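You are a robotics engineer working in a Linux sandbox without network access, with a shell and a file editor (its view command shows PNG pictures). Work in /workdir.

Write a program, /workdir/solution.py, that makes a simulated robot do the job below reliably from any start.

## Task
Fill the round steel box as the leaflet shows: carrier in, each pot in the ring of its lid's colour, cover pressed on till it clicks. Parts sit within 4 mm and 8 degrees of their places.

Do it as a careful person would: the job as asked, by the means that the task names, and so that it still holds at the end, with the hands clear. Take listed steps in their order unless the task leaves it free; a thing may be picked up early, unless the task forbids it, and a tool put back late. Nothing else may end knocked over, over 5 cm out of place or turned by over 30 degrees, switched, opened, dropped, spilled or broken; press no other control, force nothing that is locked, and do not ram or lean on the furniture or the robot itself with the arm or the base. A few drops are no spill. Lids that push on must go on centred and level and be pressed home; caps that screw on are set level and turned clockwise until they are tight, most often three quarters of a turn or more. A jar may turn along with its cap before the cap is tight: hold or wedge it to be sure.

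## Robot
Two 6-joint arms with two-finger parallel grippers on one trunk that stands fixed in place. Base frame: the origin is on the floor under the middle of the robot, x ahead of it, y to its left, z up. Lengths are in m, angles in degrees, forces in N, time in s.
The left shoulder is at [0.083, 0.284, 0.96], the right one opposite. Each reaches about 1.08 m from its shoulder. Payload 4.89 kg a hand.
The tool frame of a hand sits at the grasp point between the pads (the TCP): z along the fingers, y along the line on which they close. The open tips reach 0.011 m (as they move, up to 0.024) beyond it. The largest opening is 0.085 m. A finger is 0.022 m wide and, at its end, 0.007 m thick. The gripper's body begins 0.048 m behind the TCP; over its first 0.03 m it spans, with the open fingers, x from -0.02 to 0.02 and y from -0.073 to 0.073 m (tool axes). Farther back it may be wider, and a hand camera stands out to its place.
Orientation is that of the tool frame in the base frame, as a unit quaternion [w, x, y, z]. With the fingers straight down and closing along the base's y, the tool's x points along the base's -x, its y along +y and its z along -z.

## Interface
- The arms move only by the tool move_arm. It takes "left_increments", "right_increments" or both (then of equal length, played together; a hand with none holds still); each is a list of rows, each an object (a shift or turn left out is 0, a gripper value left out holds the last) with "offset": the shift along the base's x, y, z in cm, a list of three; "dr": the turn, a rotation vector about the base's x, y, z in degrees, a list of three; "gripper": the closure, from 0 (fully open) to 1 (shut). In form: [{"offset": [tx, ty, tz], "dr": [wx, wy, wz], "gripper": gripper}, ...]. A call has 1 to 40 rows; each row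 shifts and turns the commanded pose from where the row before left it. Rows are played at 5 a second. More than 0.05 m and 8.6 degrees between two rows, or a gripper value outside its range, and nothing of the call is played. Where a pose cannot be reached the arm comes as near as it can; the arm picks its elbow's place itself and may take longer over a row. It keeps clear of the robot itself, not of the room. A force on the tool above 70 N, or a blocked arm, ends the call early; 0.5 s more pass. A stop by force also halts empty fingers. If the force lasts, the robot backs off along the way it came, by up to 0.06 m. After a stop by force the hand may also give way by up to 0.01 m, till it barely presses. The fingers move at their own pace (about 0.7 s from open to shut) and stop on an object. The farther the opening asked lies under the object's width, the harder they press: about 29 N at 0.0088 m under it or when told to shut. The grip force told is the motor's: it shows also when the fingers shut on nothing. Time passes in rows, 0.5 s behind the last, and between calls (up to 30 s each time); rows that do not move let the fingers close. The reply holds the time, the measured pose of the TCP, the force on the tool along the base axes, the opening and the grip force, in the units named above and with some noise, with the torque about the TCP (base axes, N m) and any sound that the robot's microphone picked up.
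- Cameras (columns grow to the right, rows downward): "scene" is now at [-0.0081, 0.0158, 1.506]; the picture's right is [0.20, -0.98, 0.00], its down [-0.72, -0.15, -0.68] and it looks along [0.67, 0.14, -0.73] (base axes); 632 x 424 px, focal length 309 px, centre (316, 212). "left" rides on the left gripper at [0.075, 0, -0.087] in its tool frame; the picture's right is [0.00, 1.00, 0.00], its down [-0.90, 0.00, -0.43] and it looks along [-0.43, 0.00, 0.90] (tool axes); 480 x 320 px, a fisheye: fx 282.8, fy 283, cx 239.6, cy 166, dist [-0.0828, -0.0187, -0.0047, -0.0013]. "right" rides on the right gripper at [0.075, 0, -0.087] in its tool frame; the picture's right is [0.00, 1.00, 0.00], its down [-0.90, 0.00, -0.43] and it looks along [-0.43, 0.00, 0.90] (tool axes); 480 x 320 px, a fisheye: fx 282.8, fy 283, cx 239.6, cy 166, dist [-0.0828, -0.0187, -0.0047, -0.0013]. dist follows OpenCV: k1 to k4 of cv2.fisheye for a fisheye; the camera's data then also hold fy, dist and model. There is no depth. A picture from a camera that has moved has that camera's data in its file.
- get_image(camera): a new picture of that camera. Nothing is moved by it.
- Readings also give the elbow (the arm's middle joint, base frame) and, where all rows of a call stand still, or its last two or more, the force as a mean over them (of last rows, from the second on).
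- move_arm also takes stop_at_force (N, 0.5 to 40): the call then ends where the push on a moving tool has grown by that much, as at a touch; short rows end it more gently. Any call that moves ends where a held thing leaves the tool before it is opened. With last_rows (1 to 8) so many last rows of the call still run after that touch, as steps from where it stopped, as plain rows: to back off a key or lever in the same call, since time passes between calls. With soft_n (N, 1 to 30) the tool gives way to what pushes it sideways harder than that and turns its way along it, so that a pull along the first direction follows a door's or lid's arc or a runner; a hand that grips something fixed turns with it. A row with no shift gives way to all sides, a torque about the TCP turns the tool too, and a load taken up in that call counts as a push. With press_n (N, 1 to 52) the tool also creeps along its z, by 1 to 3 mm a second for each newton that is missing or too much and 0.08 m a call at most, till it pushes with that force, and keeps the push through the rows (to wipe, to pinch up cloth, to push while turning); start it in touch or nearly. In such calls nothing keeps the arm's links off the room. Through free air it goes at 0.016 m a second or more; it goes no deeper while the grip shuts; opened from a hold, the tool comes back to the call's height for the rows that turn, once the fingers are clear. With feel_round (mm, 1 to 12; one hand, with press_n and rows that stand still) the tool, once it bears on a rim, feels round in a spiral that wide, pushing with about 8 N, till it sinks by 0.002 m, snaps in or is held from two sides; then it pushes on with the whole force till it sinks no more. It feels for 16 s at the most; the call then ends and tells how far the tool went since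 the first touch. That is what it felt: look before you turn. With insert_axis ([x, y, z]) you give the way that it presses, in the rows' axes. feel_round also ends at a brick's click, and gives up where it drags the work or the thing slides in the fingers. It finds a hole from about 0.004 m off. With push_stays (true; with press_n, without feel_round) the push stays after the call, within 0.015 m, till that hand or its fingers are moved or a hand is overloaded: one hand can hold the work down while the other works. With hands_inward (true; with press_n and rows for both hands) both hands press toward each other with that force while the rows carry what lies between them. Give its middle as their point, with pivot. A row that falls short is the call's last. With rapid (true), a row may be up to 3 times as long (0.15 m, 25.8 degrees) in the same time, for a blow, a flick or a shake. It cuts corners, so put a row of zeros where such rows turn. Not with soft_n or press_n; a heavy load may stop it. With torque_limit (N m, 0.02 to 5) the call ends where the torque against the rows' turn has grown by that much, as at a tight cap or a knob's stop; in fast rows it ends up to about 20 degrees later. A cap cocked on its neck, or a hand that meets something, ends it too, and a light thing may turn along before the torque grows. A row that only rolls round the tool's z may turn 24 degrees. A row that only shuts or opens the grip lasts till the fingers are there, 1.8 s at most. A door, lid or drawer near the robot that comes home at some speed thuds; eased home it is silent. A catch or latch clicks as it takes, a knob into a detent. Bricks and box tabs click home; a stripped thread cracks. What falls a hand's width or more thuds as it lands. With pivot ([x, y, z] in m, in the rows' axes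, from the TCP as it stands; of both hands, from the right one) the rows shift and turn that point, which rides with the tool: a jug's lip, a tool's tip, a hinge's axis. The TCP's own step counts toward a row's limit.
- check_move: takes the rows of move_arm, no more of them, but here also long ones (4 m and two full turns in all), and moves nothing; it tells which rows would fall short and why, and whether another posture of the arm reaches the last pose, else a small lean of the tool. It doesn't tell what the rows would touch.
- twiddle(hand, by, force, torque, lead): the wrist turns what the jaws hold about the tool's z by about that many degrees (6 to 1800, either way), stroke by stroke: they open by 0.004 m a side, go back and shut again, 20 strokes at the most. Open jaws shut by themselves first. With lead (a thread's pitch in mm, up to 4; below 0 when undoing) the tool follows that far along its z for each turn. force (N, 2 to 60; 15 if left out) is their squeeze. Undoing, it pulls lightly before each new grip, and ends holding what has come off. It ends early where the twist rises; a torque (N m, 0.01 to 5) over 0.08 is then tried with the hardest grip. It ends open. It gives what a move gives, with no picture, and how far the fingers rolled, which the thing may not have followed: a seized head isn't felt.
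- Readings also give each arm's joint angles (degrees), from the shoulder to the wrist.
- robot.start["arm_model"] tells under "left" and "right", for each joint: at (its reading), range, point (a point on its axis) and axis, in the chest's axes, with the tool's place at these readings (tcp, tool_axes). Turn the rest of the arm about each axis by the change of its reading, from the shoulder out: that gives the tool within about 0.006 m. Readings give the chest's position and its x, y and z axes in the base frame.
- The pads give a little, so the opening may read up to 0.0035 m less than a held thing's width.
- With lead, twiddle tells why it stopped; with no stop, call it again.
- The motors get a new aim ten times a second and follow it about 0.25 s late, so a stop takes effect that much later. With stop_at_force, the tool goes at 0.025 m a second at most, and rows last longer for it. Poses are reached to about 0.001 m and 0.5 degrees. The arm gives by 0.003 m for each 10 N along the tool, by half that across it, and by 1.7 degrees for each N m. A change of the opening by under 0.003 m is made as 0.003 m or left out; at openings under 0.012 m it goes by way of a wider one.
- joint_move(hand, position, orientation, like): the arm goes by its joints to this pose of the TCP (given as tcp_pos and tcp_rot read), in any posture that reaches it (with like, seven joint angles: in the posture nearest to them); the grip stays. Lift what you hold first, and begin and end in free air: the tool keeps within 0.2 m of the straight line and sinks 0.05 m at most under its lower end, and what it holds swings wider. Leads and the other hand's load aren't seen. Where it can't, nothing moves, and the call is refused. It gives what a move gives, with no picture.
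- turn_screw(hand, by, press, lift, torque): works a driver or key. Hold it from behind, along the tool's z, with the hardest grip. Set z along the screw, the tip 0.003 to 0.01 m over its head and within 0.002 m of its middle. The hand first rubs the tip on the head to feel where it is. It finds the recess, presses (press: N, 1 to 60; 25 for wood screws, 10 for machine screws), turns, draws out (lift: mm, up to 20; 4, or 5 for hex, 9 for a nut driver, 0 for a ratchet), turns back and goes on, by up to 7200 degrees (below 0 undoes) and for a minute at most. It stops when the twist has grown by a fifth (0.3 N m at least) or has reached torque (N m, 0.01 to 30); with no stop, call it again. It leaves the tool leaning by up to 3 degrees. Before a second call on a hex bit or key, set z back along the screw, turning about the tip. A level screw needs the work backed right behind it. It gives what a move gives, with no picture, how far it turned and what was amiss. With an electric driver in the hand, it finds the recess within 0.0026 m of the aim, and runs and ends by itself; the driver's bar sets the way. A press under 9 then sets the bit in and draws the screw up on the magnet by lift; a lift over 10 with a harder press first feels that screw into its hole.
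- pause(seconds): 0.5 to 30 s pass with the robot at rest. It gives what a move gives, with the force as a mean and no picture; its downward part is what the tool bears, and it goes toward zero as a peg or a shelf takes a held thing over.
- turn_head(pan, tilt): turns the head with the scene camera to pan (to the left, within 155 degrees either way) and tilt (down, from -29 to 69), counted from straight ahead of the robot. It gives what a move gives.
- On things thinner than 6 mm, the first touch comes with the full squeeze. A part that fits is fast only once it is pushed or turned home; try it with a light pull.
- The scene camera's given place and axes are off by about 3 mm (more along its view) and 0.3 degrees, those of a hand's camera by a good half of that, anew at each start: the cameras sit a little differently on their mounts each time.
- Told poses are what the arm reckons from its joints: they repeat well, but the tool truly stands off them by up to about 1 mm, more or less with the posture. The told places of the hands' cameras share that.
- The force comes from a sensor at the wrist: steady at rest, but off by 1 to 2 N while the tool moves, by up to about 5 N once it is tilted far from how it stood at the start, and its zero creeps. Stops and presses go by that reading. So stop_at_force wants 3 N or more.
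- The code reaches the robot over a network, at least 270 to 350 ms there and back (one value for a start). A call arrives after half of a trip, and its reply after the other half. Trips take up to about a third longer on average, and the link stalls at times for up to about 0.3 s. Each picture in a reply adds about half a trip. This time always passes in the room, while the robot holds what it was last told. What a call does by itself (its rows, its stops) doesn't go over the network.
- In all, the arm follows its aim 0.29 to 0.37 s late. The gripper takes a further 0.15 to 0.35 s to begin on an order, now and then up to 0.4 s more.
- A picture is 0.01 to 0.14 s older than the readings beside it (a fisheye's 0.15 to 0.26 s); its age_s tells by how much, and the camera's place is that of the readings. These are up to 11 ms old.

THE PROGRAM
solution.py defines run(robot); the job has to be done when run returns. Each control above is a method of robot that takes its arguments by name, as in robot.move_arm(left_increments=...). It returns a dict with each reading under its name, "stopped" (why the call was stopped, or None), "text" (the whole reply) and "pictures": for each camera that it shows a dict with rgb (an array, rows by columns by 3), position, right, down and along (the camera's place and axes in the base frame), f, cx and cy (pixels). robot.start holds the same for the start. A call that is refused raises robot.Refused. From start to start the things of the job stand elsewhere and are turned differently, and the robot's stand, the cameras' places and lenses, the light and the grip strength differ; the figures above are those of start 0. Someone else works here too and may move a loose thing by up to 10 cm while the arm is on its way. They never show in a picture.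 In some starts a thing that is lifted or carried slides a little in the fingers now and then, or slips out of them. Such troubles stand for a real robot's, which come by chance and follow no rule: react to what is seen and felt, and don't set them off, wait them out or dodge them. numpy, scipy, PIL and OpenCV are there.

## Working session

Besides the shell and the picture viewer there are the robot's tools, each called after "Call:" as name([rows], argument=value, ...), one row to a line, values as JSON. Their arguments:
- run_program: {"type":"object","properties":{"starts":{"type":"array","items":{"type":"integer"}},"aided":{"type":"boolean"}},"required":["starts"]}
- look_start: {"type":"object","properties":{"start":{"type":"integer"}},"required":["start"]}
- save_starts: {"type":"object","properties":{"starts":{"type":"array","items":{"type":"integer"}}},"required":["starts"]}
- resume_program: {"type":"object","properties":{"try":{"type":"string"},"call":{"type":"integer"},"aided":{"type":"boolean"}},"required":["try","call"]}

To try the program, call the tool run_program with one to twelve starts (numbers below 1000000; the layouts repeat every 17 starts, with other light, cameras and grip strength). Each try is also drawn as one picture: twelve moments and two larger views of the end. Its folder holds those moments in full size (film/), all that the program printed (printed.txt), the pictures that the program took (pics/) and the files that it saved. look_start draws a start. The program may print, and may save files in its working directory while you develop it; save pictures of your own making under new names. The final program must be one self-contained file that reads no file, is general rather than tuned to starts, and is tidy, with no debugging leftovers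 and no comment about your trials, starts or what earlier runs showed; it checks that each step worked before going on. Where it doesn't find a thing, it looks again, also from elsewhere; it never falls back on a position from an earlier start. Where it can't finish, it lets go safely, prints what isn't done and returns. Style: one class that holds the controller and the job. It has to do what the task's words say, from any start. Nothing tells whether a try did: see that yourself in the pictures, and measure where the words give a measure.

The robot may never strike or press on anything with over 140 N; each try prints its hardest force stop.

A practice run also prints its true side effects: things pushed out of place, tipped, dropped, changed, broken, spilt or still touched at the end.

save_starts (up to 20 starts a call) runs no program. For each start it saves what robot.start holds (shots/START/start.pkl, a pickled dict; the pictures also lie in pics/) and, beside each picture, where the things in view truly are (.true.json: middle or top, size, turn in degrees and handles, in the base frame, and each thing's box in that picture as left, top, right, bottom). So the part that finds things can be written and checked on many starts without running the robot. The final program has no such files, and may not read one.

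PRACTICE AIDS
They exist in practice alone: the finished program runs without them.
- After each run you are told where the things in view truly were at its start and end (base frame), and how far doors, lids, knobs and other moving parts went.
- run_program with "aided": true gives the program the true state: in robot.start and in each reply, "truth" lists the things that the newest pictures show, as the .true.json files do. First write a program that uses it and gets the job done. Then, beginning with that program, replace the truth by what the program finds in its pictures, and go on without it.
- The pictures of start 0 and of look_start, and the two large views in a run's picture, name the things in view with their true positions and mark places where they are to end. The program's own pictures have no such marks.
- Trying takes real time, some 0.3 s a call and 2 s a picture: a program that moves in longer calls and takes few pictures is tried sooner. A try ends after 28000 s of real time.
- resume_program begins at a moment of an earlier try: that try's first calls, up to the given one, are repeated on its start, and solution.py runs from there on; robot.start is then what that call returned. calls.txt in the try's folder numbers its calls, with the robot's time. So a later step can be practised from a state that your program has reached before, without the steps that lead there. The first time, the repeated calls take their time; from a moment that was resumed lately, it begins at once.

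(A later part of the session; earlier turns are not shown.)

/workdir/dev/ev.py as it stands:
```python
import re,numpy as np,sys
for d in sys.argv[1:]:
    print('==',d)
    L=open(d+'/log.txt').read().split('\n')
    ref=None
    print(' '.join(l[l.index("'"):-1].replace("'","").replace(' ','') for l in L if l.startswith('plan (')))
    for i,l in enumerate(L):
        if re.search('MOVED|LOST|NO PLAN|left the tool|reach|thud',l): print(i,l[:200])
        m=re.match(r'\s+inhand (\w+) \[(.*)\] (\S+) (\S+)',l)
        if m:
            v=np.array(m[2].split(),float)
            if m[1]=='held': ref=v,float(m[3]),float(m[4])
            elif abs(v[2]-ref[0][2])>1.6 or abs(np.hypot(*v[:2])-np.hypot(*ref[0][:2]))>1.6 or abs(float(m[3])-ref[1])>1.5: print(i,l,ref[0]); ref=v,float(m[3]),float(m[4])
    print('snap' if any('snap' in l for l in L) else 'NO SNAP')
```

Call:
run_program(starts=[7,8,9,10,11,12,13,14,15,16], aided=true)

```text
start 7: the program ran to its end; ended at 312 s after 177 calls; force stops 0; side effects: none; picture: runs/007_start7/film.png
truly, at the start (base frame, m): round steel box middle [0.858, 0.129, 0.757], turned -45.0 degrees; pot carrier middle [0.7, 0.255, 0.772], turned -140.0 degrees; almond pot middle [0.816, -0.117, 0.769], turned 18.0 degrees; cashew pot middle [0.542, 0.204, 0.769], turned 28.0 degrees; pistachio pot middle [0.564, 0.116, 0.769], turned 121.0 degrees; turmeric pot middle [0.736, 0.019, 0.769], turned -1.0 degrees; cardamom pot middle [0.635, 0.053, 0.769], turned -8.0 degrees; saffron pot middle [0.887, -0.184, 0.769], turned 34.0 degrees; clear cover middle [1.003, -0.028, 0.774], turned -38.0 degrees; leaflet middle [0.978, 0.329, 0.873], turned -42.0 degrees
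truly, at the end (base frame, m): round steel box middle [0.858, 0.129, 0.757], turned -45.0 degrees; pot carrier middle [0.859, 0.129, 0.776], turned -45.0 degrees; almond pot middle [0.913, 0.115, 0.773], turned 39.0 degrees; cashew pot middle [0.899, 0.168, 0.773], turned 20.0 degrees; pistachio pot middle [0.844, 0.182, 0.773], turned 126.0 degrees; turmeric pot middle [0.806, 0.143, 0.773], turned 19.0 degrees; cardamom pot middle [0.82, 0.091, 0.773], turned -8.0 degrees; saffron pot middle [0.874, 0.075, 0.773], turned 125.0 degrees; clear cover middle [0.858, 0.129, 0.802], turned -110.0 degrees
truly, parts that move: red gift box left inner wall turns from 90 (shut) to 0 (open) degrees: 0 at the start, 0 to 0 on the way, 0 at the end; red gift box left wall top turns from 90 (shut) to 0 (open) degrees: 0 at the start, 0 to 0 on the way, 0 at the end; red gift box left front ear turns from 90 (shut) to 0 (open) degrees: -0 at the start, -0 to -0 on the way, -0 at the end; red gift box left outer wall turns from 90 (shut) to 0 (open) degrees: -0 at the start, -0 to -0 on the way, -0 at the end; red gift box left back ear turns from 90 (shut) to 0 (open) degrees: 0 at the start, 0 to 0 on the way, 0 at the end; red gift box front wall turns from 90 (shut) to 0 (open) degrees: 0 at the start, 0 to 0 on the way, 0 at the end; red gift box left lid wing turns from 90 (shut) to 0 (open) degrees: 0 at the start, 0 to 0 on the way, 0 at the end

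start 8: the program ran to its end; ended at 266 s after 159 calls; force stops 0; side effects: none; picture: runs/007_start8/film.png
truly, at the start (base frame, m): round steel box middle [0.787, 0.2, 0.757], turned -45.0 degrees; pot carrier middle [0.623, 0.351, 0.772], turned -25.0 degrees; almond pot middle [0.882, -0.146, 0.769], turned 35.0 degrees; cashew pot middle [0.474, 0.264, 0.769], turned -163.0 degrees; pistachio pot middle [0.699, -0.005, 0.769], turned 124.0 degrees; turmeric pot middle [0.618, 0.123, 0.769], turned -69.0 degrees; cardamom pot middle [0.818, -0.103, 0.769], turned -100.0 degrees; saffron pot middle [0.751, -0.053, 0.769], turned -34.0 degrees; clear cover middle [0.935, 0.047, 0.774], turned -47.0 degrees; red gift box left front ear middle [1.01, -0.297, 0.741], turned to -0.0 degrees (shut 90.0, open 0.0); red gift box left inner wall middle [1.012, -0.173, 0.741], turned to 0.0 degrees (shut 90.0, open 0.0)
truly, at the end (base frame, m): round steel box middle [0.787, 0.2, 0.757], turned -45.0 degrees; pot carrier middle [0.788, 0.201, 0.776], turned -45.0 degrees; almond pot middle [0.843, 0.187, 0.773], turned -25.0 degrees; cashew pot middle [0.827, 0.24, 0.773], turned -164.0 degrees; pistachio pot middle [0.774, 0.255, 0.773], turned 162.0 degrees; turmeric pot middle [0.734, 0.216, 0.773], turned -48.0 degrees; cardamom pot middle [0.749, 0.162, 0.773], turned -92.0 degrees; saffron pot middle [0.802, 0.147, 0.773], turned -29.0 degrees; clear cover middle [0.787, 0.2, 0.802], turned -112.0 degrees
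truly, parts that move: red gift box left front ear turns from 90 (shut) to 0 (open) degrees: -0 at the start, -0 to -0 on the way, -0 at the end; red gift box left inner wall turns from 90 (shut) to 0 (open) degrees: 0 at the start, 0 to 0 on the way, 0 at the end; red gift box left wall top turns from 90 (shut) to 0 (open) degrees: 0 at the start, 0 to 0 on the way, 0 at the end; red gift box left outer wall turns from 90 (shut) to 0 (open) degrees: -0 at the start, -0 to -0 on the way, -0 at the end; red gift box left back ear turns from 90 (shut) to 0 (open) degrees: 0 at the start, 0 to 0 on the way, 0 at the end; red gift box front wall turns from 90 (shut) to 0 (open) degrees: 0 at the start, 0 to 0 on the way, 0 at the end; red gift box left lid wing turns from 90 (shut) to 0 (open) degrees: 0 at the start, 0 to 0 on the way, 0 at the end

start 9: the program ran to its end; ended at 287 s after 164 calls; force stops 0; side effects: none; picture: runs/007_start9/film.png
truly, at the start (base frame, m): round steel box middle [0.716, 0.059, 0.757], turned -45.0 degrees; pot carrier middle [0.556, 0.221, 0.772], turned -24.0 degrees; almond pot middle [0.416, 0.056, 0.769], turned 172.0 degrees; cashew pot middle [0.647, -0.078, 0.769], turned 21.0 degrees; pistachio pot middle [0.678, -0.197, 0.769], turned 42.0 degrees; turmeric pot middle [0.467, -0.031, 0.769], turned -144.0 degrees; cardamom pot middle [0.763, -0.246, 0.769], turned 62.0 degrees; saffron pot middle [0.562, -0.02, 0.769], turned 161.0 degrees; clear cover middle [0.836, -0.122, 0.774], turned -135.0 degrees; leaflet middle [0.851, 0.253, 0.873], turned -44.0 degrees; red gift box left inner wall middle [0.942, -0.315, 0.741], turned to 0.0 degrees (shut 90.0, open 0.0); red gift box left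 front ear middle [0.94, -0.439, 0.741], turned to -0.0 degrees (shut 90.0, open 0.0); red gift box left wall top middle [0.968, -0.341, 0.741], turned to 0.0 degrees (shut 90.0, open 0.0)
truly, at the end (base frame, m): round steel box middle [0.716, 0.059, 0.757], turned -45.0 degrees; pot carrier middle [0.717, 0.058, 0.776], turned -45.0 degrees; almond pot middle [0.771, 0.043, 0.773], turned -177.0 degrees; cashew pot middle [0.756, 0.096, 0.773], turned 16.0 degrees; pistachio pot middle [0.703, 0.111, 0.773], turned 47.0 degrees; turmeric pot middle [0.663, 0.072, 0.773], turned -128.0 degrees; cardamom pot middle [0.677, 0.019, 0.773], turned 62.0 degrees; saffron pot middle [0.731, 0.004, 0.773], turned 165.0 degrees; clear cover middle [0.716, 0.059, 0.802], turned -130.0 degrees
truly, parts that move: red gift box left inner wall turns from 90 (shut) to 0 (open) degrees: 0 at the start, 0 to 0 on the way, 0 at the end; red gift box left front ear turns from 90 (shut) to 0 (open) degrees: -0 at the start, -0 to -0 on the way, -0 at the end; red gift box left wall top turns from 90 (shut) to 0 (open) degrees: 0 at the start, 0 to 0 on the way, 0 at the end; red gift box left outer wall turns from 90 (shut) to 0 (open) degrees: -0 at the start, -0 to -0 on the way, -0 at the end; red gift box left back ear turns from 90 (shut) to 0 (open) degrees: 0 at the start, 0 to 0 on the way, 0 at the end; red gift box front wall turns from 90 (shut) to 0 (open) degrees: 0 at the start, 0 to 0 on the way, 0 at the end; red gift box left lid wing turns from 90 (shut) to 0 (open) degrees: 0 at the start, 0 to 0 on the way, 0 at the end

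start 10: the program ran to its end; ended at 270 s after 160 calls; force stops 0; side effects: none; picture: runs/007_start10/film.png
truly, at the start (base frame, m): round steel box middle [0.873, 0.134, 0.757], turned -48.0 degrees; pot carrier middle [0.707, 0.276, 0.772], turned -32.0 degrees; almond pot middle [0.629, -0.008, 0.769], turned -164.0 degrees; cashew pot middle [0.598, 0.163, 0.769], turned -13.0 degrees; pistachio pot middle [0.791, -0.022, 0.769], turned -78.0 degrees; turmeric pot middle [0.578, 0.079, 0.769], turned -44.0 degrees; cardamom pot middle [0.806, -0.163, 0.769], turned -54.0 degrees; saffron pot middle [0.662, 0.1, 0.769], turned -32.0 degrees; clear cover middle [0.978, -0.085, 0.774], turned -49.0 degrees
truly, at the end (base frame, m): round steel box middle [0.871, 0.135, 0.757], turned -48.0 degrees; pot carrier middle [0.761, 0.235, 0.781], turned -26.0 degrees; almond pot middle [0.815, 0.243, 0.789], turned -139.0 degrees; cashew pot middle [0.787, 0.286, 0.769], turned -11.0 degrees; pistachio pot middle [0.733, 0.28, 0.769], turned -70.0 degrees; turmeric pot middle [0.708, 0.23, 0.769], turned -20.0 degrees; cardamom pot middle [0.738, 0.182, 0.769], turned -46.0 degrees; saffron pot middle [0.776, 0.208, 0.803], turned -22.0 degrees; clear cover middle [0.872, 0.134, 0.808], turned -29.0 degrees
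truly, parts that move: red gift box left inner wall turns from 90 (shut) to 0 (open) degrees: 0 at the start, 0 to 0 on the way, 0 at the end; red gift box left wall top turns from 90 (shut) to 0 (open) degrees: 0 at the start, 0 to 0 on the way, 0 at the end; red gift box left outer wall turns from 90 (shut) to 0 (open) degrees: -0 at the start, -0 to -0 on the way, -0 at the end; red gift box left front ear turns from 90 (shut) to 0 (open) degrees: -0 at the start, -0 to -0 on the way, -0 at the end; red gift box left back ear turns from 90 (shut) to 0 (open) degrees: 0 at the start, 0 to 0 on the way, 0 at the end; red gift box left lid wing turns from 90 (shut) to 0 (open) degrees: 0 at the start, 0 to 0 on the way, 0 at the end

start 11: the program ran to its end; ended at 262 s after 158 calls; force stops 0; side effects: none; picture: runs/007_start11/film.png
truly, at the start (base frame, m): round steel box middle [0.716, 0.2, 0.757], turned -45.0 degrees; pot carrier middle [0.564, 0.377, 0.772], turned -29.0 degrees; almond pot middle [0.613, 0.031, 0.769], turned 65.0 degrees; cashew pot middle [0.384, 0.24, 0.769], turned 23.0 degrees; pistachio pot middle [0.677, -0.066, 0.769], turned -58.0 degrees; turmeric pot middle [0.539, 0.173, 0.769], turned 128.0 degrees; cardamom pot middle [0.753, -0.113, 0.769], turned -73.0 degrees; saffron pot middle [0.476, 0.107, 0.769], turned 15.0 degrees; clear cover middle [0.857, 0.034, 0.774], turned -49.0 degrees; leaflet middle [0.885, 0.369, 0.873], turned -45.0 degrees; red gift box left inner wall middle [0.941, -0.174, 0.741], turned to 0.0 degrees (shut 90.0, open 0.0)
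truly, at the end (base frame, m): round steel box middle [0.716, 0.2, 0.757], turned -45.0 degrees; pot carrier middle [0.716, 0.2, 0.776], turned -44.0 degrees; almond pot middle [0.77, 0.187, 0.773], turned 85.0 degrees; cashew pot middle [0.755, 0.24, 0.773], turned 18.0 degrees; pistachio pot middle [0.701, 0.254, 0.773], turned -53.0 degrees; turmeric pot middle [0.662, 0.213, 0.773], turned 148.0 degrees; cardamom pot middle [0.677, 0.159, 0.773], turned -77.0 degrees; saffron pot middle [0.731, 0.147, 0.773], turned 20.0 degrees; clear cover middle [0.716, 0.2, 0.802], turned -45.0 degrees
truly, parts that move: red gift box left inner wall turns from 90 (shut) to 0 (open) degrees: 0 at the start, 0 to 0 on the way, 0 at the end; red gift box left wall top turns from 90 (shut) to 0 (open) degrees: 0 at the start, 0 to 0 on the way, 0 at the end; red gift box left front ear turns from 90 (shut) to 0 (open) degrees: -0 at the start, -0 to -0 on the way, -0 at the end; red gift box left outer wall turns from 90 (shut) to 0 (open) degrees: -0 at the start, -0 to -0 on the way, -0 at the end; red gift box left back ear turns from 90 (shut) to 0 (open) degrees: 0 at the start, 0 to 0 on the way, 0 at the end; red gift box front wall turns from 90 (shut) to 0 (open) degrees: 0 at the start, 0 to 0 on the way, 0 at the end; red gift box left lid wing turns from 90 (shut) to 0 (open) degrees: 0 at the start, 0 to 0 on the way, 0 at the end

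start 12: the program ran to its end; ended at 281 s after 164 calls; force stops 0; side effects: none; picture: runs/007_start12/film.png
truly, at the start (base frame, m): round steel box middle [0.752, 0.094, 0.757], turned -45.0 degrees; pot carrier middle [0.578, 0.228, 0.772], turned -14.0 degrees; almond pot middle [0.768, -0.117, 0.769], turned -73.0 degrees; cashew pot middle [0.611, 0.014, 0.769], turned 152.0 degrees; pistachio pot middle [0.696, -0.053, 0.769], turned -14.0 degrees; turmeric pot middle [0.444, 0.112, 0.769], turned -67.0 degrees; cardamom pot middle [0.866, -0.251, 0.769], turned -42.0 degrees; saffron pot middle [0.631, -0.131, 0.769], turned -98.0 degrees; clear cover middle [0.92, -0.045, 0.774], turned -52.0 degrees; leaflet middle [0.92, 0.263, 0.873], turned -45.0 degrees; red gift box left front ear middle [0.975, -0.404, 0.741], turned to -0.0 degrees (shut 90.0, open 0.0); red gift box left inner wall middle [0.977, -0.28, 0.741], turned to 0.0 degrees (shut 90.0, open 0.0)
truly, at the end (base frame, m): round steel box middle [0.752, 0.094, 0.757], turned -45.0 degrees; pot carrier middle [0.753, 0.094, 0.776], turned -45.0 degrees; almond pot middle [0.807, 0.08, 0.773], turned -58.0 degrees; cashew pot middle [0.791, 0.132, 0.773], turned 152.0 degrees; pistachio pot middle [0.738, 0.149, 0.773], turned -9.0 degrees; turmeric pot middle [0.699, 0.107, 0.773], turned -52.0 degrees; cardamom pot middle [0.715, 0.054, 0.773], turned -42.0 degrees; saffron pot middle [0.767, 0.04, 0.773], turned -93.0 degrees; clear cover middle [0.752, 0.094, 0.802], turned -47.0 degrees
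truly, parts that move: red gift box left front ear turns from 90 (shut) to 0 (open) degrees: -0 at the start, -0 to -0 on the way, -0 at the end; red gift box left inner wall turns from 90 (shut) to 0 (open) degrees: 0 at the start, 0 to 0 on the way, 0 at the end; red gift box left wall top turns from 90 (shut) to 0 (open) degrees: 0 at the start, 0 to 0 on the way, 0 at the end; red gift box left outer wall turns from 90 (shut) to 0 (open) degrees: -0 at the start, -0 to -0 on the way, -0 at the end; red gift box left back ear turns from 90 (shut) to 0 (open) degrees: 0 at the start, 0 to 0 on the way, 0 at the end; red gift box front wall turns from 90 (shut) to 0 (open) degrees: 0 at the start, 0 to 0 on the way, 0 at the end; red gift box left lid wing turns from 90 (shut) to 0 (open) degrees: 0 at the start, 0 to 0 on the way, 0 at the end

start 13: the program ran to its end; ended at 270 s after 164 calls; force stops 0; side effects: none; picture: runs/007_start13/film.png
truly, at the start (base frame, m): round steel box middle [0.783, 0.123, 0.757], turned -46.0 degrees; pot carrier middle [0.64, 0.276, 0.772], turned -25.0 degrees; almond pot middle [0.687, -0.007, 0.769], turned -40.0 degrees; cashew pot middle [0.503, 0.172, 0.769], turned 159.0 degrees; pistachio pot middle [0.763, -0.103, 0.769], turned -20.0 degrees; turmeric pot middle [0.585, 0.118, 0.769], turned -46.0 degrees; cardamom pot middle [0.858, -0.161, 0.769], turned -42.0 degrees; saffron pot middle [0.608, 0.045, 0.769], turned -60.0 degrees; clear cover middle [0.957, -0.013, 0.774], turned -44.0 degrees; leaflet middle [0.956, 0.298, 0.873], turned -45.0 degrees
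truly, at the end (base frame, m): round steel box middle [0.783, 0.123, 0.757], turned -46.0 degrees; pot carrier middle [0.785, 0.122, 0.776], turned -45.0 degrees; almond pot middle [0.838, 0.108, 0.773], turned -20.0 degrees; cashew pot middle [0.824, 0.161, 0.773], turned 154.0 degrees; pistachio pot middle [0.771, 0.176, 0.773], turned -15.0 degrees; turmeric pot middle [0.732, 0.136, 0.773], turned -30.0 degrees; cardamom pot middle [0.746, 0.083, 0.773], turned -43.0 degrees; saffron pot middle [0.799, 0.069, 0.773], turned -64.0 degrees; clear cover middle [0.783, 0.123, 0.802], turned -139.0 degrees
truly, parts that move: red gift box left inner wall turns from 90 (shut) to 0 (open) degrees: 0 at the start, 0 to 0 on the way, 0 at the end; red gift box left wall top turns from 90 (shut) to 0 (open) degrees: 0 at the start, 0 to 0 on the way, 0 at the end; red gift box left outer wall turns from 90 (shut) to 0 (open) degrees: -0 at the start, -0 to -0 on the way, -0 at the end; red gift box left front ear turns from 90 (shut) to 0 (open) degrees: -0 at the start, -0 to -0 on the way, -0 at the end; red gift box left back ear turns from 90 (shut) to 0 (open) degrees: 0 at the start, 0 to 0 on the way, 0 at the end; red gift box left lid wing turns from 90 (shut) to 0 (open) degrees: 0 at the start, 0 to 0 on the way, 0 at the end

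start 14: the program ran to its end; ended at 291 s after 163 calls; force stops 0; side effects: none; picture: runs/007_start14/film.png
truly, at the start (base frame, m): round steel box middle [0.787, 0.129, 0.757], turned -45.0 degrees; pot carrier middle [0.635, 0.281, 0.772], turned -32.0 degrees; almond pot middle [0.662, 0.041, 0.769], turned -51.0 degrees; cashew pot middle [0.526, 0.157, 0.769], turned 21.0 degrees; pistachio pot middle [0.606, -0.01, 0.769], turned 16.0 degrees; turmeric pot middle [0.598, 0.099, 0.769], turned -60.0 degrees; cardamom pot middle [0.913, -0.234, 0.769], turned -174.0 degrees; saffron pot middle [0.774, -0.089, 0.769], turned -80.0 degrees; clear cover middle [0.945, -0.005, 0.774], turned -44.0 degrees; leaflet middle [0.945, 0.299, 0.873], turned -43.0 degrees
truly, at the end (base frame, m): round steel box middle [0.787, 0.129, 0.757], turned -45.0 degrees; pot carrier middle [0.787, 0.129, 0.776], turned -44.0 degrees; almond pot middle [0.841, 0.116, 0.773], turned -31.0 degrees; cashew pot middle [0.827, 0.169, 0.773], turned 16.0 degrees; pistachio pot middle [0.773, 0.183, 0.773], turned 21.0 degrees; turmeric pot middle [0.734, 0.142, 0.773], turned -40.0 degrees; cardamom pot middle [0.748, 0.09, 0.773], turned 178.0 degrees; saffron pot middle [0.803, 0.076, 0.773], turned -75.0 degrees; clear cover middle [0.787, 0.129, 0.802], turned -119.0 degrees
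truly, parts that move: red gift box left inner wall turns from 90 (shut) to 0 (open) degrees: 0 at the start, 0 to 0 on the way, 0 at the end; red gift box left wall top turns from 90 (shut) to 0 (open) degrees: 0 at the start, 0 to 0 on the way, 0 at the end; red gift box left outer wall turns from 90 (shut) to 0 (open) degrees: -0 at the start, -0 to -0 on the way, -0 at the end; red gift box left front ear turns from 90 (shut) to 0 (open) degrees: -0 at the start, -0 to -0 on the way, -0 at the end; red gift box left back ear turns from 90 (shut) to 0 (open) degrees: 0 at the start, 0 to 0 on the way, 0 at the end; red gift box front wall turns from 90 (shut) to 0 (open) degrees: 0 at the start, 0 to 0 on the way, 0 at the end; red gift box left lid wing turns from 90 (shut) to 0 (open) degrees: 0 at the start, 0 to 0 on the way, 0 at the end

start 15: the program ran to its end; ended at 287 s after 172 calls; force stops 0; side effects: none; picture: runs/007_start15/film.png
truly, at the start (base frame, m): round steel box middle [0.858, 0.2, 0.757], turned -45.0 degrees; pot carrier middle [0.711, 0.347, 0.772], turned -25.0 degrees; almond pot middle [0.758, 0.076, 0.769], turned 168.0 degrees; cashew pot middle [0.551, 0.253, 0.769], turned 150.0 degrees; pistachio pot middle [0.812, 0.011, 0.769], turned -61.0 degrees; turmeric pot middle [0.86, -0.051, 0.769], turned 49.0 degrees; cardamom pot middle [0.894, -0.138, 0.769], turned 137.0 degrees; saffron pot middle [0.617, 0.203, 0.769], turned 66.0 degrees; clear cover middle [1.004, 0.054, 0.774], turned -42.0 degrees
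truly, at the end (base frame, m): round steel box middle [0.858, 0.201, 0.757], turned -45.0 degrees; pot carrier middle [0.858, 0.203, 0.776], turned -45.0 degrees; almond pot middle [0.912, 0.187, 0.773], turned 180.0 degrees; cashew pot middle [0.897, 0.241, 0.773], turned 145.0 degrees; pistachio pot middle [0.844, 0.256, 0.773], turned -85.0 degrees; turmeric pot middle [0.805, 0.217, 0.773], turned 110.0 degrees; cardamom pot middle [0.819, 0.163, 0.773], turned 142.0 degrees; saffron pot middle [0.872, 0.148, 0.773], turned 71.0 degrees; clear cover middle [0.858, 0.201, 0.802], turned -137.0 degrees
truly, parts that move: red gift box left inner wall turns from 90 (shut) to 0 (open) degrees: 0 at the start, 0 to 0 on the way, 0 at the end; red gift box left wall top turns from 90 (shut) to 0 (open) degrees: 0 at the start, 0 to 0 on the way, 0 at the end; red gift box left outer wall turns from 90 (shut) to 0 (open) degrees: -0 at the start, -0 to -0 on the way, -0 at the end; red gift box left front ear turns from 90 (shut) to 0 (open) degrees: -0 at the start, -0 to -0 on the way, -0 at the end; red gift box left back ear turns from 90 (shut) to 0 (open) degrees: 0 at the start, 0 to 0 on the way, 0 at the end; red gift box front wall turns from 90 (shut) to 0 (open) degrees: 0 at the start, 0 to 0 on the way, 0 at the end; red gift box left lid wing turns from 90 (shut) to 0 (open) degrees: 0 at the start, 0 to 0 on the way, 0 at the end

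start 16: the program ran to its end; ended at 266 s after 162 calls; force stops 0; side effects: none; picture: runs/007_start16/film.png
truly, at the start (base frame, m): round steel box middle [0.716, 0.059, 0.757], turned -45.0 degrees; pot carrier middle [0.551, 0.205, 0.772], turned -20.0 degrees; almond pot middle [0.592, -0.041, 0.769], turned -114.0 degrees; cashew pot middle [0.532, -0.088, 0.769], turned -141.0 degrees; pistachio pot middle [0.655, -0.149, 0.769], turned 8.0 degrees; turmeric pot middle [0.355, 0.057, 0.769], turned 115.0 degrees; cardamom pot middle [0.717, -0.189, 0.769], turned 134.0 degrees; saffron pot middle [0.501, 0.019, 0.769], turned 94.0 degrees; clear cover middle [0.843, -0.103, 0.774], turned -45.0 degrees; leaflet middle [0.889, 0.218, 0.873], turned -45.0 degrees; red gift box left inner wall middle [0.942, -0.315, 0.741], turned to 0.0 degrees (shut 90.0, open 0.0); red gift box left front ear middle [0.94, -0.439, 0.741], turned to -0.0 degrees (shut 90.0, open 0.0)
truly, at the end (base frame, m): round steel box middle [0.716, 0.059, 0.757], turned -45.0 degrees; pot carrier middle [0.716, 0.058, 0.776], turned -45.0 degrees; almond pot middle [0.769, 0.043, 0.773], turned -94.0 degrees; cashew pot middle [0.756, 0.097, 0.773], turned -146.0 degrees; pistachio pot middle [0.701, 0.112, 0.773], turned 32.0 degrees; turmeric pot middle [0.662, 0.072, 0.773], turned 136.0 degrees; cardamom pot middle [0.677, 0.019, 0.773], turned 135.0 degrees; saffron pot middle [0.731, 0.003, 0.773], turned 99.0 degrees; clear cover middle [0.716, 0.059, 0.802], turned -40.0 degrees
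truly, parts that move: red gift box left inner wall turns from 90 (shut) to 0 (open) degrees: 0 at the start, 0 to 0 on the way, 0 at the end; red gift box left front ear turns from 90 (shut) to 0 (open) degrees: -0 at the start, -0 to -0 on the way, -0 at the end; red gift box left wall top turns from 90 (shut) to 0 (open) degrees: 0 at the start, 0 to 0 on the way, 0 at the end; red gift box left outer wall turns from 90 (shut) to 0 (open) degrees: -0 at the start, -0 to -0 on the way, -0 at the end; red gift box left back ear turns from 90 (shut) to 0 (open) degrees: 0 at the start, 0 to 0 on the way, 0 at the end; red gift box left lid wing turns from 90 (shut) to 0 (open) degrees: 0 at the start, 0 to 0 on the way, 0 at the end
```

```bash
cd /workdir; python3 dev/ev.py runs/007_start*
```

```text
== runs/007_start10
left,58.0,45,0 left,40,45,0 left,30,30,0 left,50,75,0 left,40,45,0 right,30,30,10 left,50,75,0 right,170,190,-25
13   31.3 carry      left [0.873 0.135 0.855] 45 0 err [-50.5  43.2   0.6] F [0.6, -0.1, 0.3] T [0.0, 0.07, 0.02] w 0.0 31.5 stopped in row 7 (left hand): the held thing left the tool; the comman 
14 LOST pot carrier
17 LOSTAT {'name': 'pot carrier', 'centre': [0.774, 0.218, 0.783], 'size': [0.17, 0.17, 0.064], 'yaw': -37.0, 'tilt': 8, 'foot_top_z': [0.738, 0.828]}
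27    inhand over [  1.    0.7 -30.8] 0 -117.0 [  0.1   0.5 -25.5]
NO SNAP
== runs/007_start11
left,61.0,45,0 left,40,45,0 left,30,25,0 left,50,70,0 left,40,45,0 left,30,25,0 left,50,70,0 left,40,45,0
snap
== runs/007_start12
left,76.0,45,0 left,40,45,0 left,20,20,0 left,50,65,0 left,40,45,0 right,20,20,0 left,50,65,0 right,40,45,10
snap
== runs/007_start13
left,65.0,45,0 left,40,45,0 left,30,25,0 left,50,70,0 left,50,45,0 right,20,20,0 left,50,70,0 left,140,45,-25
116    inhand lifted [  3.7   3.6 -31.6] 1 -99.0 [  0.3   0.5 -25.7]
snap
== runs/007_start14
left,58.0,45,0 left,40,45,0 left,30,25,0 left,50,70,0 left,40,45,0 right,30,25,0 left,50,70,0 left,120,45,-25
44    inhand lifted [  0.2   0.  -30. ] 0 -9.0 [ -0.1   0.1 -25.8]
99    inhand over [  0.3  -1.3 -31. ] 0 153.0 [ -0.9  -1.2 -25.6]
snap
== runs/007_start15
left,65.0,45,0 left,70,45,0 left,30,25,0 left,50,65,0 left,50,65,0 left,40,45,0 left,120,125,-30 left,10,65,10 left,150,55,-30
60  115.6 lift       left [0.758 0.076 0.876] 50 0 err [ 0.1  0.6 -0.3] F [-0.1, 0.7, 0.1] T [-0.09, -0.01, -0.02] w 0.0 11.1 stopped in row 6 (left hand): the held thing left the tool; the comman 
61 LOST almond pot
64 LOSTAT {'name': 'almond pot', 'centre': [0.758, 0.076, 0.769], 'size': [0.047, 0.047, 0.058], 'yaw': 167.0, 'tilt': 0, 'foot_top_z': [0.74, 0.798]}
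142    inhand over [ -1.4  -3.5 -44.5] 1 -192.0 [  5.8  -4.3 -39.3]
snap
== runs/007_start16
left,70.0,45,0 left,20,45,0 left,30,25,0 left,50,70,0 left,40,45,0 left,20,20,0 left,50,70,0 left,50,70,0 right,40,45,0
107 MOVED
snap
== runs/007_start7
left,-50.0,45,0 left,40,45,0 left,30,25,0 left,100,85,-10 left,90,80,-20 right,90,185,-20 left,20,20,0 left,50,70,0 left,140,65,-45
60  123.2 lift       left [ 0.8156 -0.1149  0.876 ] 100 -10 err [-0.1  0.3 -0.8] F [0.4, -0.3, -0.7] T [0.03, 0.06, -0.02] w 0.0 24.1 stopped in row 6 (left hand): the held thing left the tool; the comma
61 LOST almond pot
64 LOSTAT {'name': 'almond pot', 'centre': [0.826, -0.134, 0.769], 'size': [0.047, 0.047, 0.058], 'yaw': 49.0, 'tilt': 0, 'foot_top_z': [0.74, 0.798]}
snap
== runs/007_start8
left,65.0,45,0 left,10,45,0 left,30,25,0 left,130,70,-25 left,40,45,0 left,20,25,10 left,50,70,0 left,110,45,-20
29    inhand over [  0.4   0.4 -30.2] 1 116.0 [  0.1  -0.1 -24.9]
48    inhand low [ -0.3  -0.2 -29.4] 0 -189.0 [ -0.2  -0.2 -24.9]
98    inhand over [  2.5   0.7 -30.7] 0 -117.0 [  2.2   0.6 -25.3]
snap
== runs/007_start9
left,66.0,45,0 left,40,45,0 left,30,25,0 left,50,65,0 left,40,45,0 right,20,20,0 left,50,65,0 right,40,45,0
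snap
```

```bash
cd /workdir && ls && ls dev && cat dev/a3.py
```

```text
dev
m0.png
m1.png
m2.png
m3.png
pics
runs
shots
solution.py
start0
a1.py
a2.py
a3.py
base.py
e1.py
e2.py
ev.py
mont.py
pm.py
t1.py
vis.py
import numpy as np, cv2, pickle, time
from scipy.spatial.transform import Rotation as Rot
def quatR(q): return Rot.from_quat([q[1],q[2],q[3],q[0]]).as_matrix()
def unit(a): return np.array([np.cos(np.radians(a)),np.sin(np.radians(a)),0.])
def wrap(a): return (a+180)%360-180
def toolR(yaw,tilt): return Rot.from_euler('ZY',[yaw,-tilt],degrees=True).as_matrix()@np.diag([-1.,1,-1])
UP=np.array([0,0,1.]); CAMP=np.array([0.075,0,-0.087])
TZ=0.74
LOG=[]
def print(*a): open('log.txt','a').write(' '.join(map(str,a))+'\n')
RING={'white':90,'brown':30,'red':-30,'blue':-90,'yellow':-150,'green':150}
NAME={'white':'cashew pot','brown':'almond pot','red':'saffron pot','blue':'cardamom pot','yellow':'turmeric pot','green':'pistachio pot'}
class Lost(Exception): pass
class Job:
    def __init__(s,robot):
        s.r=robot; s.last=robot.start; s.truth={}; s.n=0
        s.upd(robot.start); s.cmd={}
        for h in ('left','right'): s.sync(h,0)
    def upd(s,rep):
        if 'left_tcp_pos' in rep: s.last=rep
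        for x in rep.get('truth') or []: s.truth[x['name']]=x
        return rep
    def sync(s,h,near):
        R=quatR(s.last[h+'_tcp_rot']); yaw=np.degrees(np.arctan2(-R[0,1],R[1,1]))
        yaw=near+wrap(yaw-near); tilt=np.degrees(np.arcsin(R[:,2]@unit(yaw)))
        s.cmd[h]=[np.array(s.last[h+'_tcp_pos']),yaw,tilt,R]
    def strain(s,h,p,yaw,tilt):
        R=toolR(yaw,tilt); z=R[:,2]; B=np.array([0.06,0.42 if h=='left' else -0.42,0.96])
        W=p-0.242*z-B; d=-0.134 if h=='left' else 0.134
        psi=np.degrees(np.arctan2(W[1],W[0])-np.arcsin(d/np.hypot(W[0],W[1])))
        n=unit(psi+90); a=np.cross(z,n); a/=np.linalg.norm(a)
        V=W-0.1*a
        j7=np.degrees(np.arctan2(np.cross(a,-R[:,0])@-z,a@-R[:,0]))
        j7=(yaw-psi)+wrap(j7-(yaw-psi))
        return np.hypot(V@unit(psi),V[2]),j7
    def ok(s,h,p,yaw,tilt):
        st,j7=s.strain(h,p,yaw,tilt); return st<0.803 and abs(j7)<168
    def go(s,h,p,yaw=None,tilt=None,width=None,step=0.035,settle=1,tag='',**kw):
        p0,y0,t0,R0=s.cmd[h]; p=np.array(p,float)
        yaw=y0 if yaw is None else yaw; tilt=t0 if tilt is None else tilt
        n=int(max(1,np.ceil(np.linalg.norm(p-p0)/step-1e-6),np.ceil(np.hypot(yaw-y0,tilt-t0)/8)))
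        rows=[]
        for i in range(1,n+1):
            R=toolR(y0+(yaw-y0)*i/n,t0+(tilt-t0)*i/n)
            rows.append({'offset':((p-p0)*100/n).tolist(),'dr':Rot.from_matrix(R@R0.T).as_rotvec(degrees=True).tolist()}); R0=R
        if width is not None: rows[0]['gripper']=float(np.clip(1-width/0.085,0,1))
        rows+=[{} for i in range(settle)]
        for i in range(0,len(rows),40):
            rep=s.upd(s.r.move_arm(**{h+'_increments':rows[i:i+40]},**kw))
            if rep['stopped']: break
        e=np.array(rep[h+'_tcp_pos'])-p
        s.cmd[h]=[p+0.4*e,yaw,tilt,R0]
        if rep['stopped'] or np.linalg.norm(e)>0.003: s.sync(h,yaw)
        extra=[l for l in rep['text'].split('\n') if not l.startswith(('left_','right_','chest','head','time','left joints','right joints','stopped in'))]
        print(f"{rep['time']:6.1f} {tag:10s}",h,np.round(p,4),round(yaw),round(tilt),'err',np.round(e*1000,1),'F',rep[h+'_force'],'T',rep[h+'_ft_torque'],'w',rep[h+'_grip_width'],rep[h+'_grip_force'],(rep['stopped'] or '')[:70],extra or '')
        if rep['stopped'] and 'left the tool' in rep['stopped']: raise Lost(h)
        return rep
    def grip(s,h,width):
        rep=s.upd(s.r.move_arm(**{h+'_increments':[{'gripper':float(np.clip(1-width/0.085,0,1))}]}))
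        print(f"{rep['time']:6.1f} grip",width,rep[h+'_grip_width'],rep[h+'_grip_force'],'F',rep[h+'_force'],rep['stopped'])
        return rep
    def snap(s,cam,name):
        old=dict(s.truth)
        rep=s.r.get_image(camera=cam); s.upd(rep)
        for k,v in s.truth.items():
            if k in old and 'gift' not in k and (np.abs(np.subtract(v['centre'],old[k]['centre'])).max()>0.0015 or v['tilt']!=old[k]['tilt']): print('      truth',k,old[k]['centre'],'->',v['centre'],v['yaw'],v['tilt'])
        s.n+=1
        pickle.dump({'pic':rep['pictures'][cam],'cam':cam,'last':{k:v for k,v in s.last.items() if k not in('pictures','truth')},'truth':dict(s.truth),'seen':[x['name'] for x in rep['truth']]},open(f'{s.n:03d}_{name}.pkl','wb'))
    def at(s,name,z):
        p=np.array(s.truth[name]['centre']); p[2]=z; return p
    def park(s,h):
        p=s.cmd[h][0].copy()
        if p[2]<0.92: p[2]=0.92; s.go(h,p,tag='up')
        s.go(h,[0.38,0.42 if h=='left' else -0.42,1.05],0,0,tag='park')
    def plan(s,src,dst,axes,hov=0.07,turn=None,tilts=(0,-10,10,-20,-25,-30,-35,-40,-45)):
        best=None
        for h in ('left','right'):
            for tilt in tilts:
                for y2 in range(-220,221,5):
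                    if axes is not None and not axes(y2+90): continue
                    if not(s.ok(h,dst,y2,tilt) and s.ok(h,dst+hov*UP,y2,tilt)): continue
                    for y1 in ([y2-turn] if turn is not None else range(-220,221,10)):
                        cost=abs(tilt)*2+(15 if h=='right' else 0)+abs(y1-y2)*0.05+abs(wrap(y2-45))*0.1+abs(wrap(y1-45))*0.05
                        if best and cost>=best[0]: continue
                        if s.ok(h,src,y1,tilt) and s.ok(h,src+hov*UP,y1,tilt) and s.clear(src,y1): best=(cost,h,y1,y2,tilt)
        print('plan',best); return best and best[1:]
    def clear(s,src,yaw):
        for k,v in s.truth.items():
            if not k.endswith(' pot'): continue
            d=np.array(v['centre'])-src; d[2]=0
            if np.linalg.norm(d)<0.01: continue
            a=max(abs(d@unit(yaw+90))-0.05,0); b=max(abs(d@unit(yaw))-0.011,0)
            if np.hypot(a,b)<0.0235+0.006: return False
        return True
    def carry(s,name,zg,dstf,axes,w_open,w_rel,lift,turn=None,tag=''):
        for attempt in range(3):
            src=s.at(name,zg); pl=s.plan(src,dstf(),axes,turn=turn() if turn else None)
            if not pl: return None
            h,y1,y2,tilt=pl
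            o='left' if h=='right' else 'right'
            if abs(s.cmd[o][0][0]-0.38)>0.01: s.park(o)
            fw=unit(y1)*np.sin(np.radians(tilt))
            s.go(h,src+0.07*UP,y1,tilt,width=w_open,tag='hover'); s.snap(h,tag+'_hover')
            if np.linalg.norm(s.at(name,zg)-src)>0.003: print('MOVED'); continue
            g=src-0.012*fw+UP*0.0
            s.go(h,g+0.03*UP,tag='near')
            s.go(h,g,step=0.005,stop_at_force=6,tag='down'); s.snap(h,tag+'_at')
            if np.linalg.norm(s.at(name,zg)-src)>0.003: print('MOVED2'); s.go(h,src+0.07*UP); continue
            s.grip(h,0); s.snap(h,tag+'_held'); s.inhand(h,name,'held')
            off=g-s.at(name,zg)
            s.go(h,g+lift*UP,step=0.02,tag='lift'); s.snap(h,tag+'_lifted'); s.inhand(h,name,'lifted')
            d=dstf()+off
            s.go(h,[d[0],d[1],g[2]+lift],y2,tilt,step=0.025,tag='carry'); s.snap(h,tag+'_over'); s.inhand(h,name,'over')
            d=dstf()+np.array(s.last[h+'_tcp_pos'])-np.array(s.truth[name]['centre']); d[2]=dstf()[2]+s.last[h+'_tcp_pos'][2]-s.truth[name]['foot_top_z'][0]-(zg-TZ)
            if np.linalg.norm((d-s.cmd[h][0])[:2])>0.003: print('ADJUST'); s.go(h,[d[0],d[1],g[2]+lift])
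            return h,d
    def run(s):
        s.park('right'); s.park('left'); s.snap('scene','scene0')
        c=np.mean([v['centre'] for k,v in s.truth.items() if k.endswith(' pot') or k in('pot carrier','clear cover')],0)
        for i,(dx,dy,z,yaw,tilt) in enumerate([(-0.16,0.0,1.1,45,-10),(-0.05,-0.18,1.05,20,0)]):
            p=np.array([c[0]+dx,c[1]+dy,z])
            while not s.ok('left',p,yaw,tilt): p[:2]+=[-0.01,0.007]
            s.go('left',p,yaw,tilt,tag='survey'); s.snap('left',f'survey{i}')
        s.go('left',s.at('round steel box',0.87),45,0,tag='boxview'); s.snap('left','box_view')
        s.done=[]
        for step,name in [(s.do_carrier,'pot carrier')]+[(lambda c=c:s.do_pot(c),NAME[c]) for c in ('green','white','brown','red','blue','yellow')]+[(s.do_cover,'clear cover')]:
            for attempt in range(3):
                try: step(); break
                except Lost as e:
                    h=e.args[0]; print('LOST',name); s.grip(h,0.085); s.snap(h,'lost'); s.go(h,s.cmd[h][0]*[1,1,0]+0.95*UP); s.snap(h,'lost2'); s.snap('scene','lost3')
                    print('LOSTAT',s.truth[name])
                    if s.truth[name]['tilt']>3: break
        s.park('left'); s.park('right')
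        s.snap('scene','scene1')
    def inhand(s,h,name,tag):
        print('   inhand',tag,np.round((np.array(s.truth[name]['centre'])-s.last[h+'_tcp_pos'])*1000,1),s.truth[name]['tilt'],s.truth[name]['yaw']-round(s.cmd[h][1]))
    def do_carrier(s):
        h,d=s.carry('pot carrier',TZ+0.064+0.001,lambda:s.at('round steel box',TZ+0.069),None,0.06,0.05,0.05,turn=lambda:wrap(-45-s.truth['pot carrier']['yaw']),tag='carrier')
        s.go(h,d+0.004*UP,step=0.005,stop_at_force=5,tag='lower')
        s.go(h,d-0.004*UP,step=0.001,stop_at_force=4,tag='touch'); s.snap(h,'carrier_set'); s.inhand(h,'pot carrier','set')
        s.grip(h,0.05); s.go(h,d+0.07*UP,tag='leave',width=None); s.snap(h,'carrier_left')
    def do_pot(s,col):
        ring=lambda col=col:s.at('pot carrier',TZ+0.004+0.058-0.004)+0.0555*unit(s.truth['pot carrier']['yaw']+RING[col])
        def axes(phi):
            for o in s.done:
                v=ring(o)-ring()
                if np.linalg.norm(v)<0.07 and abs(v@unit(phi))/np.linalg.norm(v)>np.cos(np.radians(50)): return False
            return True
        r=s.carry(NAME[col],TZ+0.058-0.004,ring,axes,0.075,0.055,0.082,tag=col)
        if r is None: print('NO PLAN',col); return
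        h,d=r
        s.go(h,d+0.028*UP,step=0.005,stop_at_force=5,tag='lower0'); s.snap(h,col+'_low'); s.inhand(h,NAME[col],'low')
        rep=s.go(h,d+0.003*UP,step=0.003,stop_at_force=5,tag='lower')
        if not rep['stopped']: s.go(h,d-0.004*UP,step=0.001,stop_at_force=4,tag='touch')
        s.grip(h,0.055); s.go(h,d+0.07*UP,step=0.02,tag='leave'); s.snap(h,col+'_left'); s.done.append(col)
        print('   placed',col,np.round((np.array(s.truth[NAME[col]]['centre'])-ring())*1000,1),s.truth[NAME[col]]['tilt'])
    def do_cover(s):
        r=s.carry('clear cover',TZ+0.069+0.0055,lambda:s.at('round steel box',TZ+0.0745+0.028),None,0.06,0.05,0.075,tag='cover')
        if r:
            h,d=r
            s.go(h,d+0.015*UP,step=0.005,stop_at_force=5,tag='lower0'); s.snap(h,'cover_low'); s.inhand(h,'clear cover','low')
            s.go(h,d-0.01*UP,step=0.001,stop_at_force=4,tag='touch'); s.snap(h,'cover_touch'); print(s.truth['clear cover'])
            rep=s.go(h,s.cmd[h][0]-0.012*UP,step=0.001,stop_at_force=20,settle=0,tag='press')
            s.snap(h,'cover_pressed'); print(s.truth['clear cover'])
            s.grip(h,0.05); s.go(h,d+0.06*UP,step=0.02,tag='leave'); s.snap(h,'cover_left'); print(s.truth['clear cover'],s.truth['round steel box'])
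def run(robot): Job(robot).run()
```

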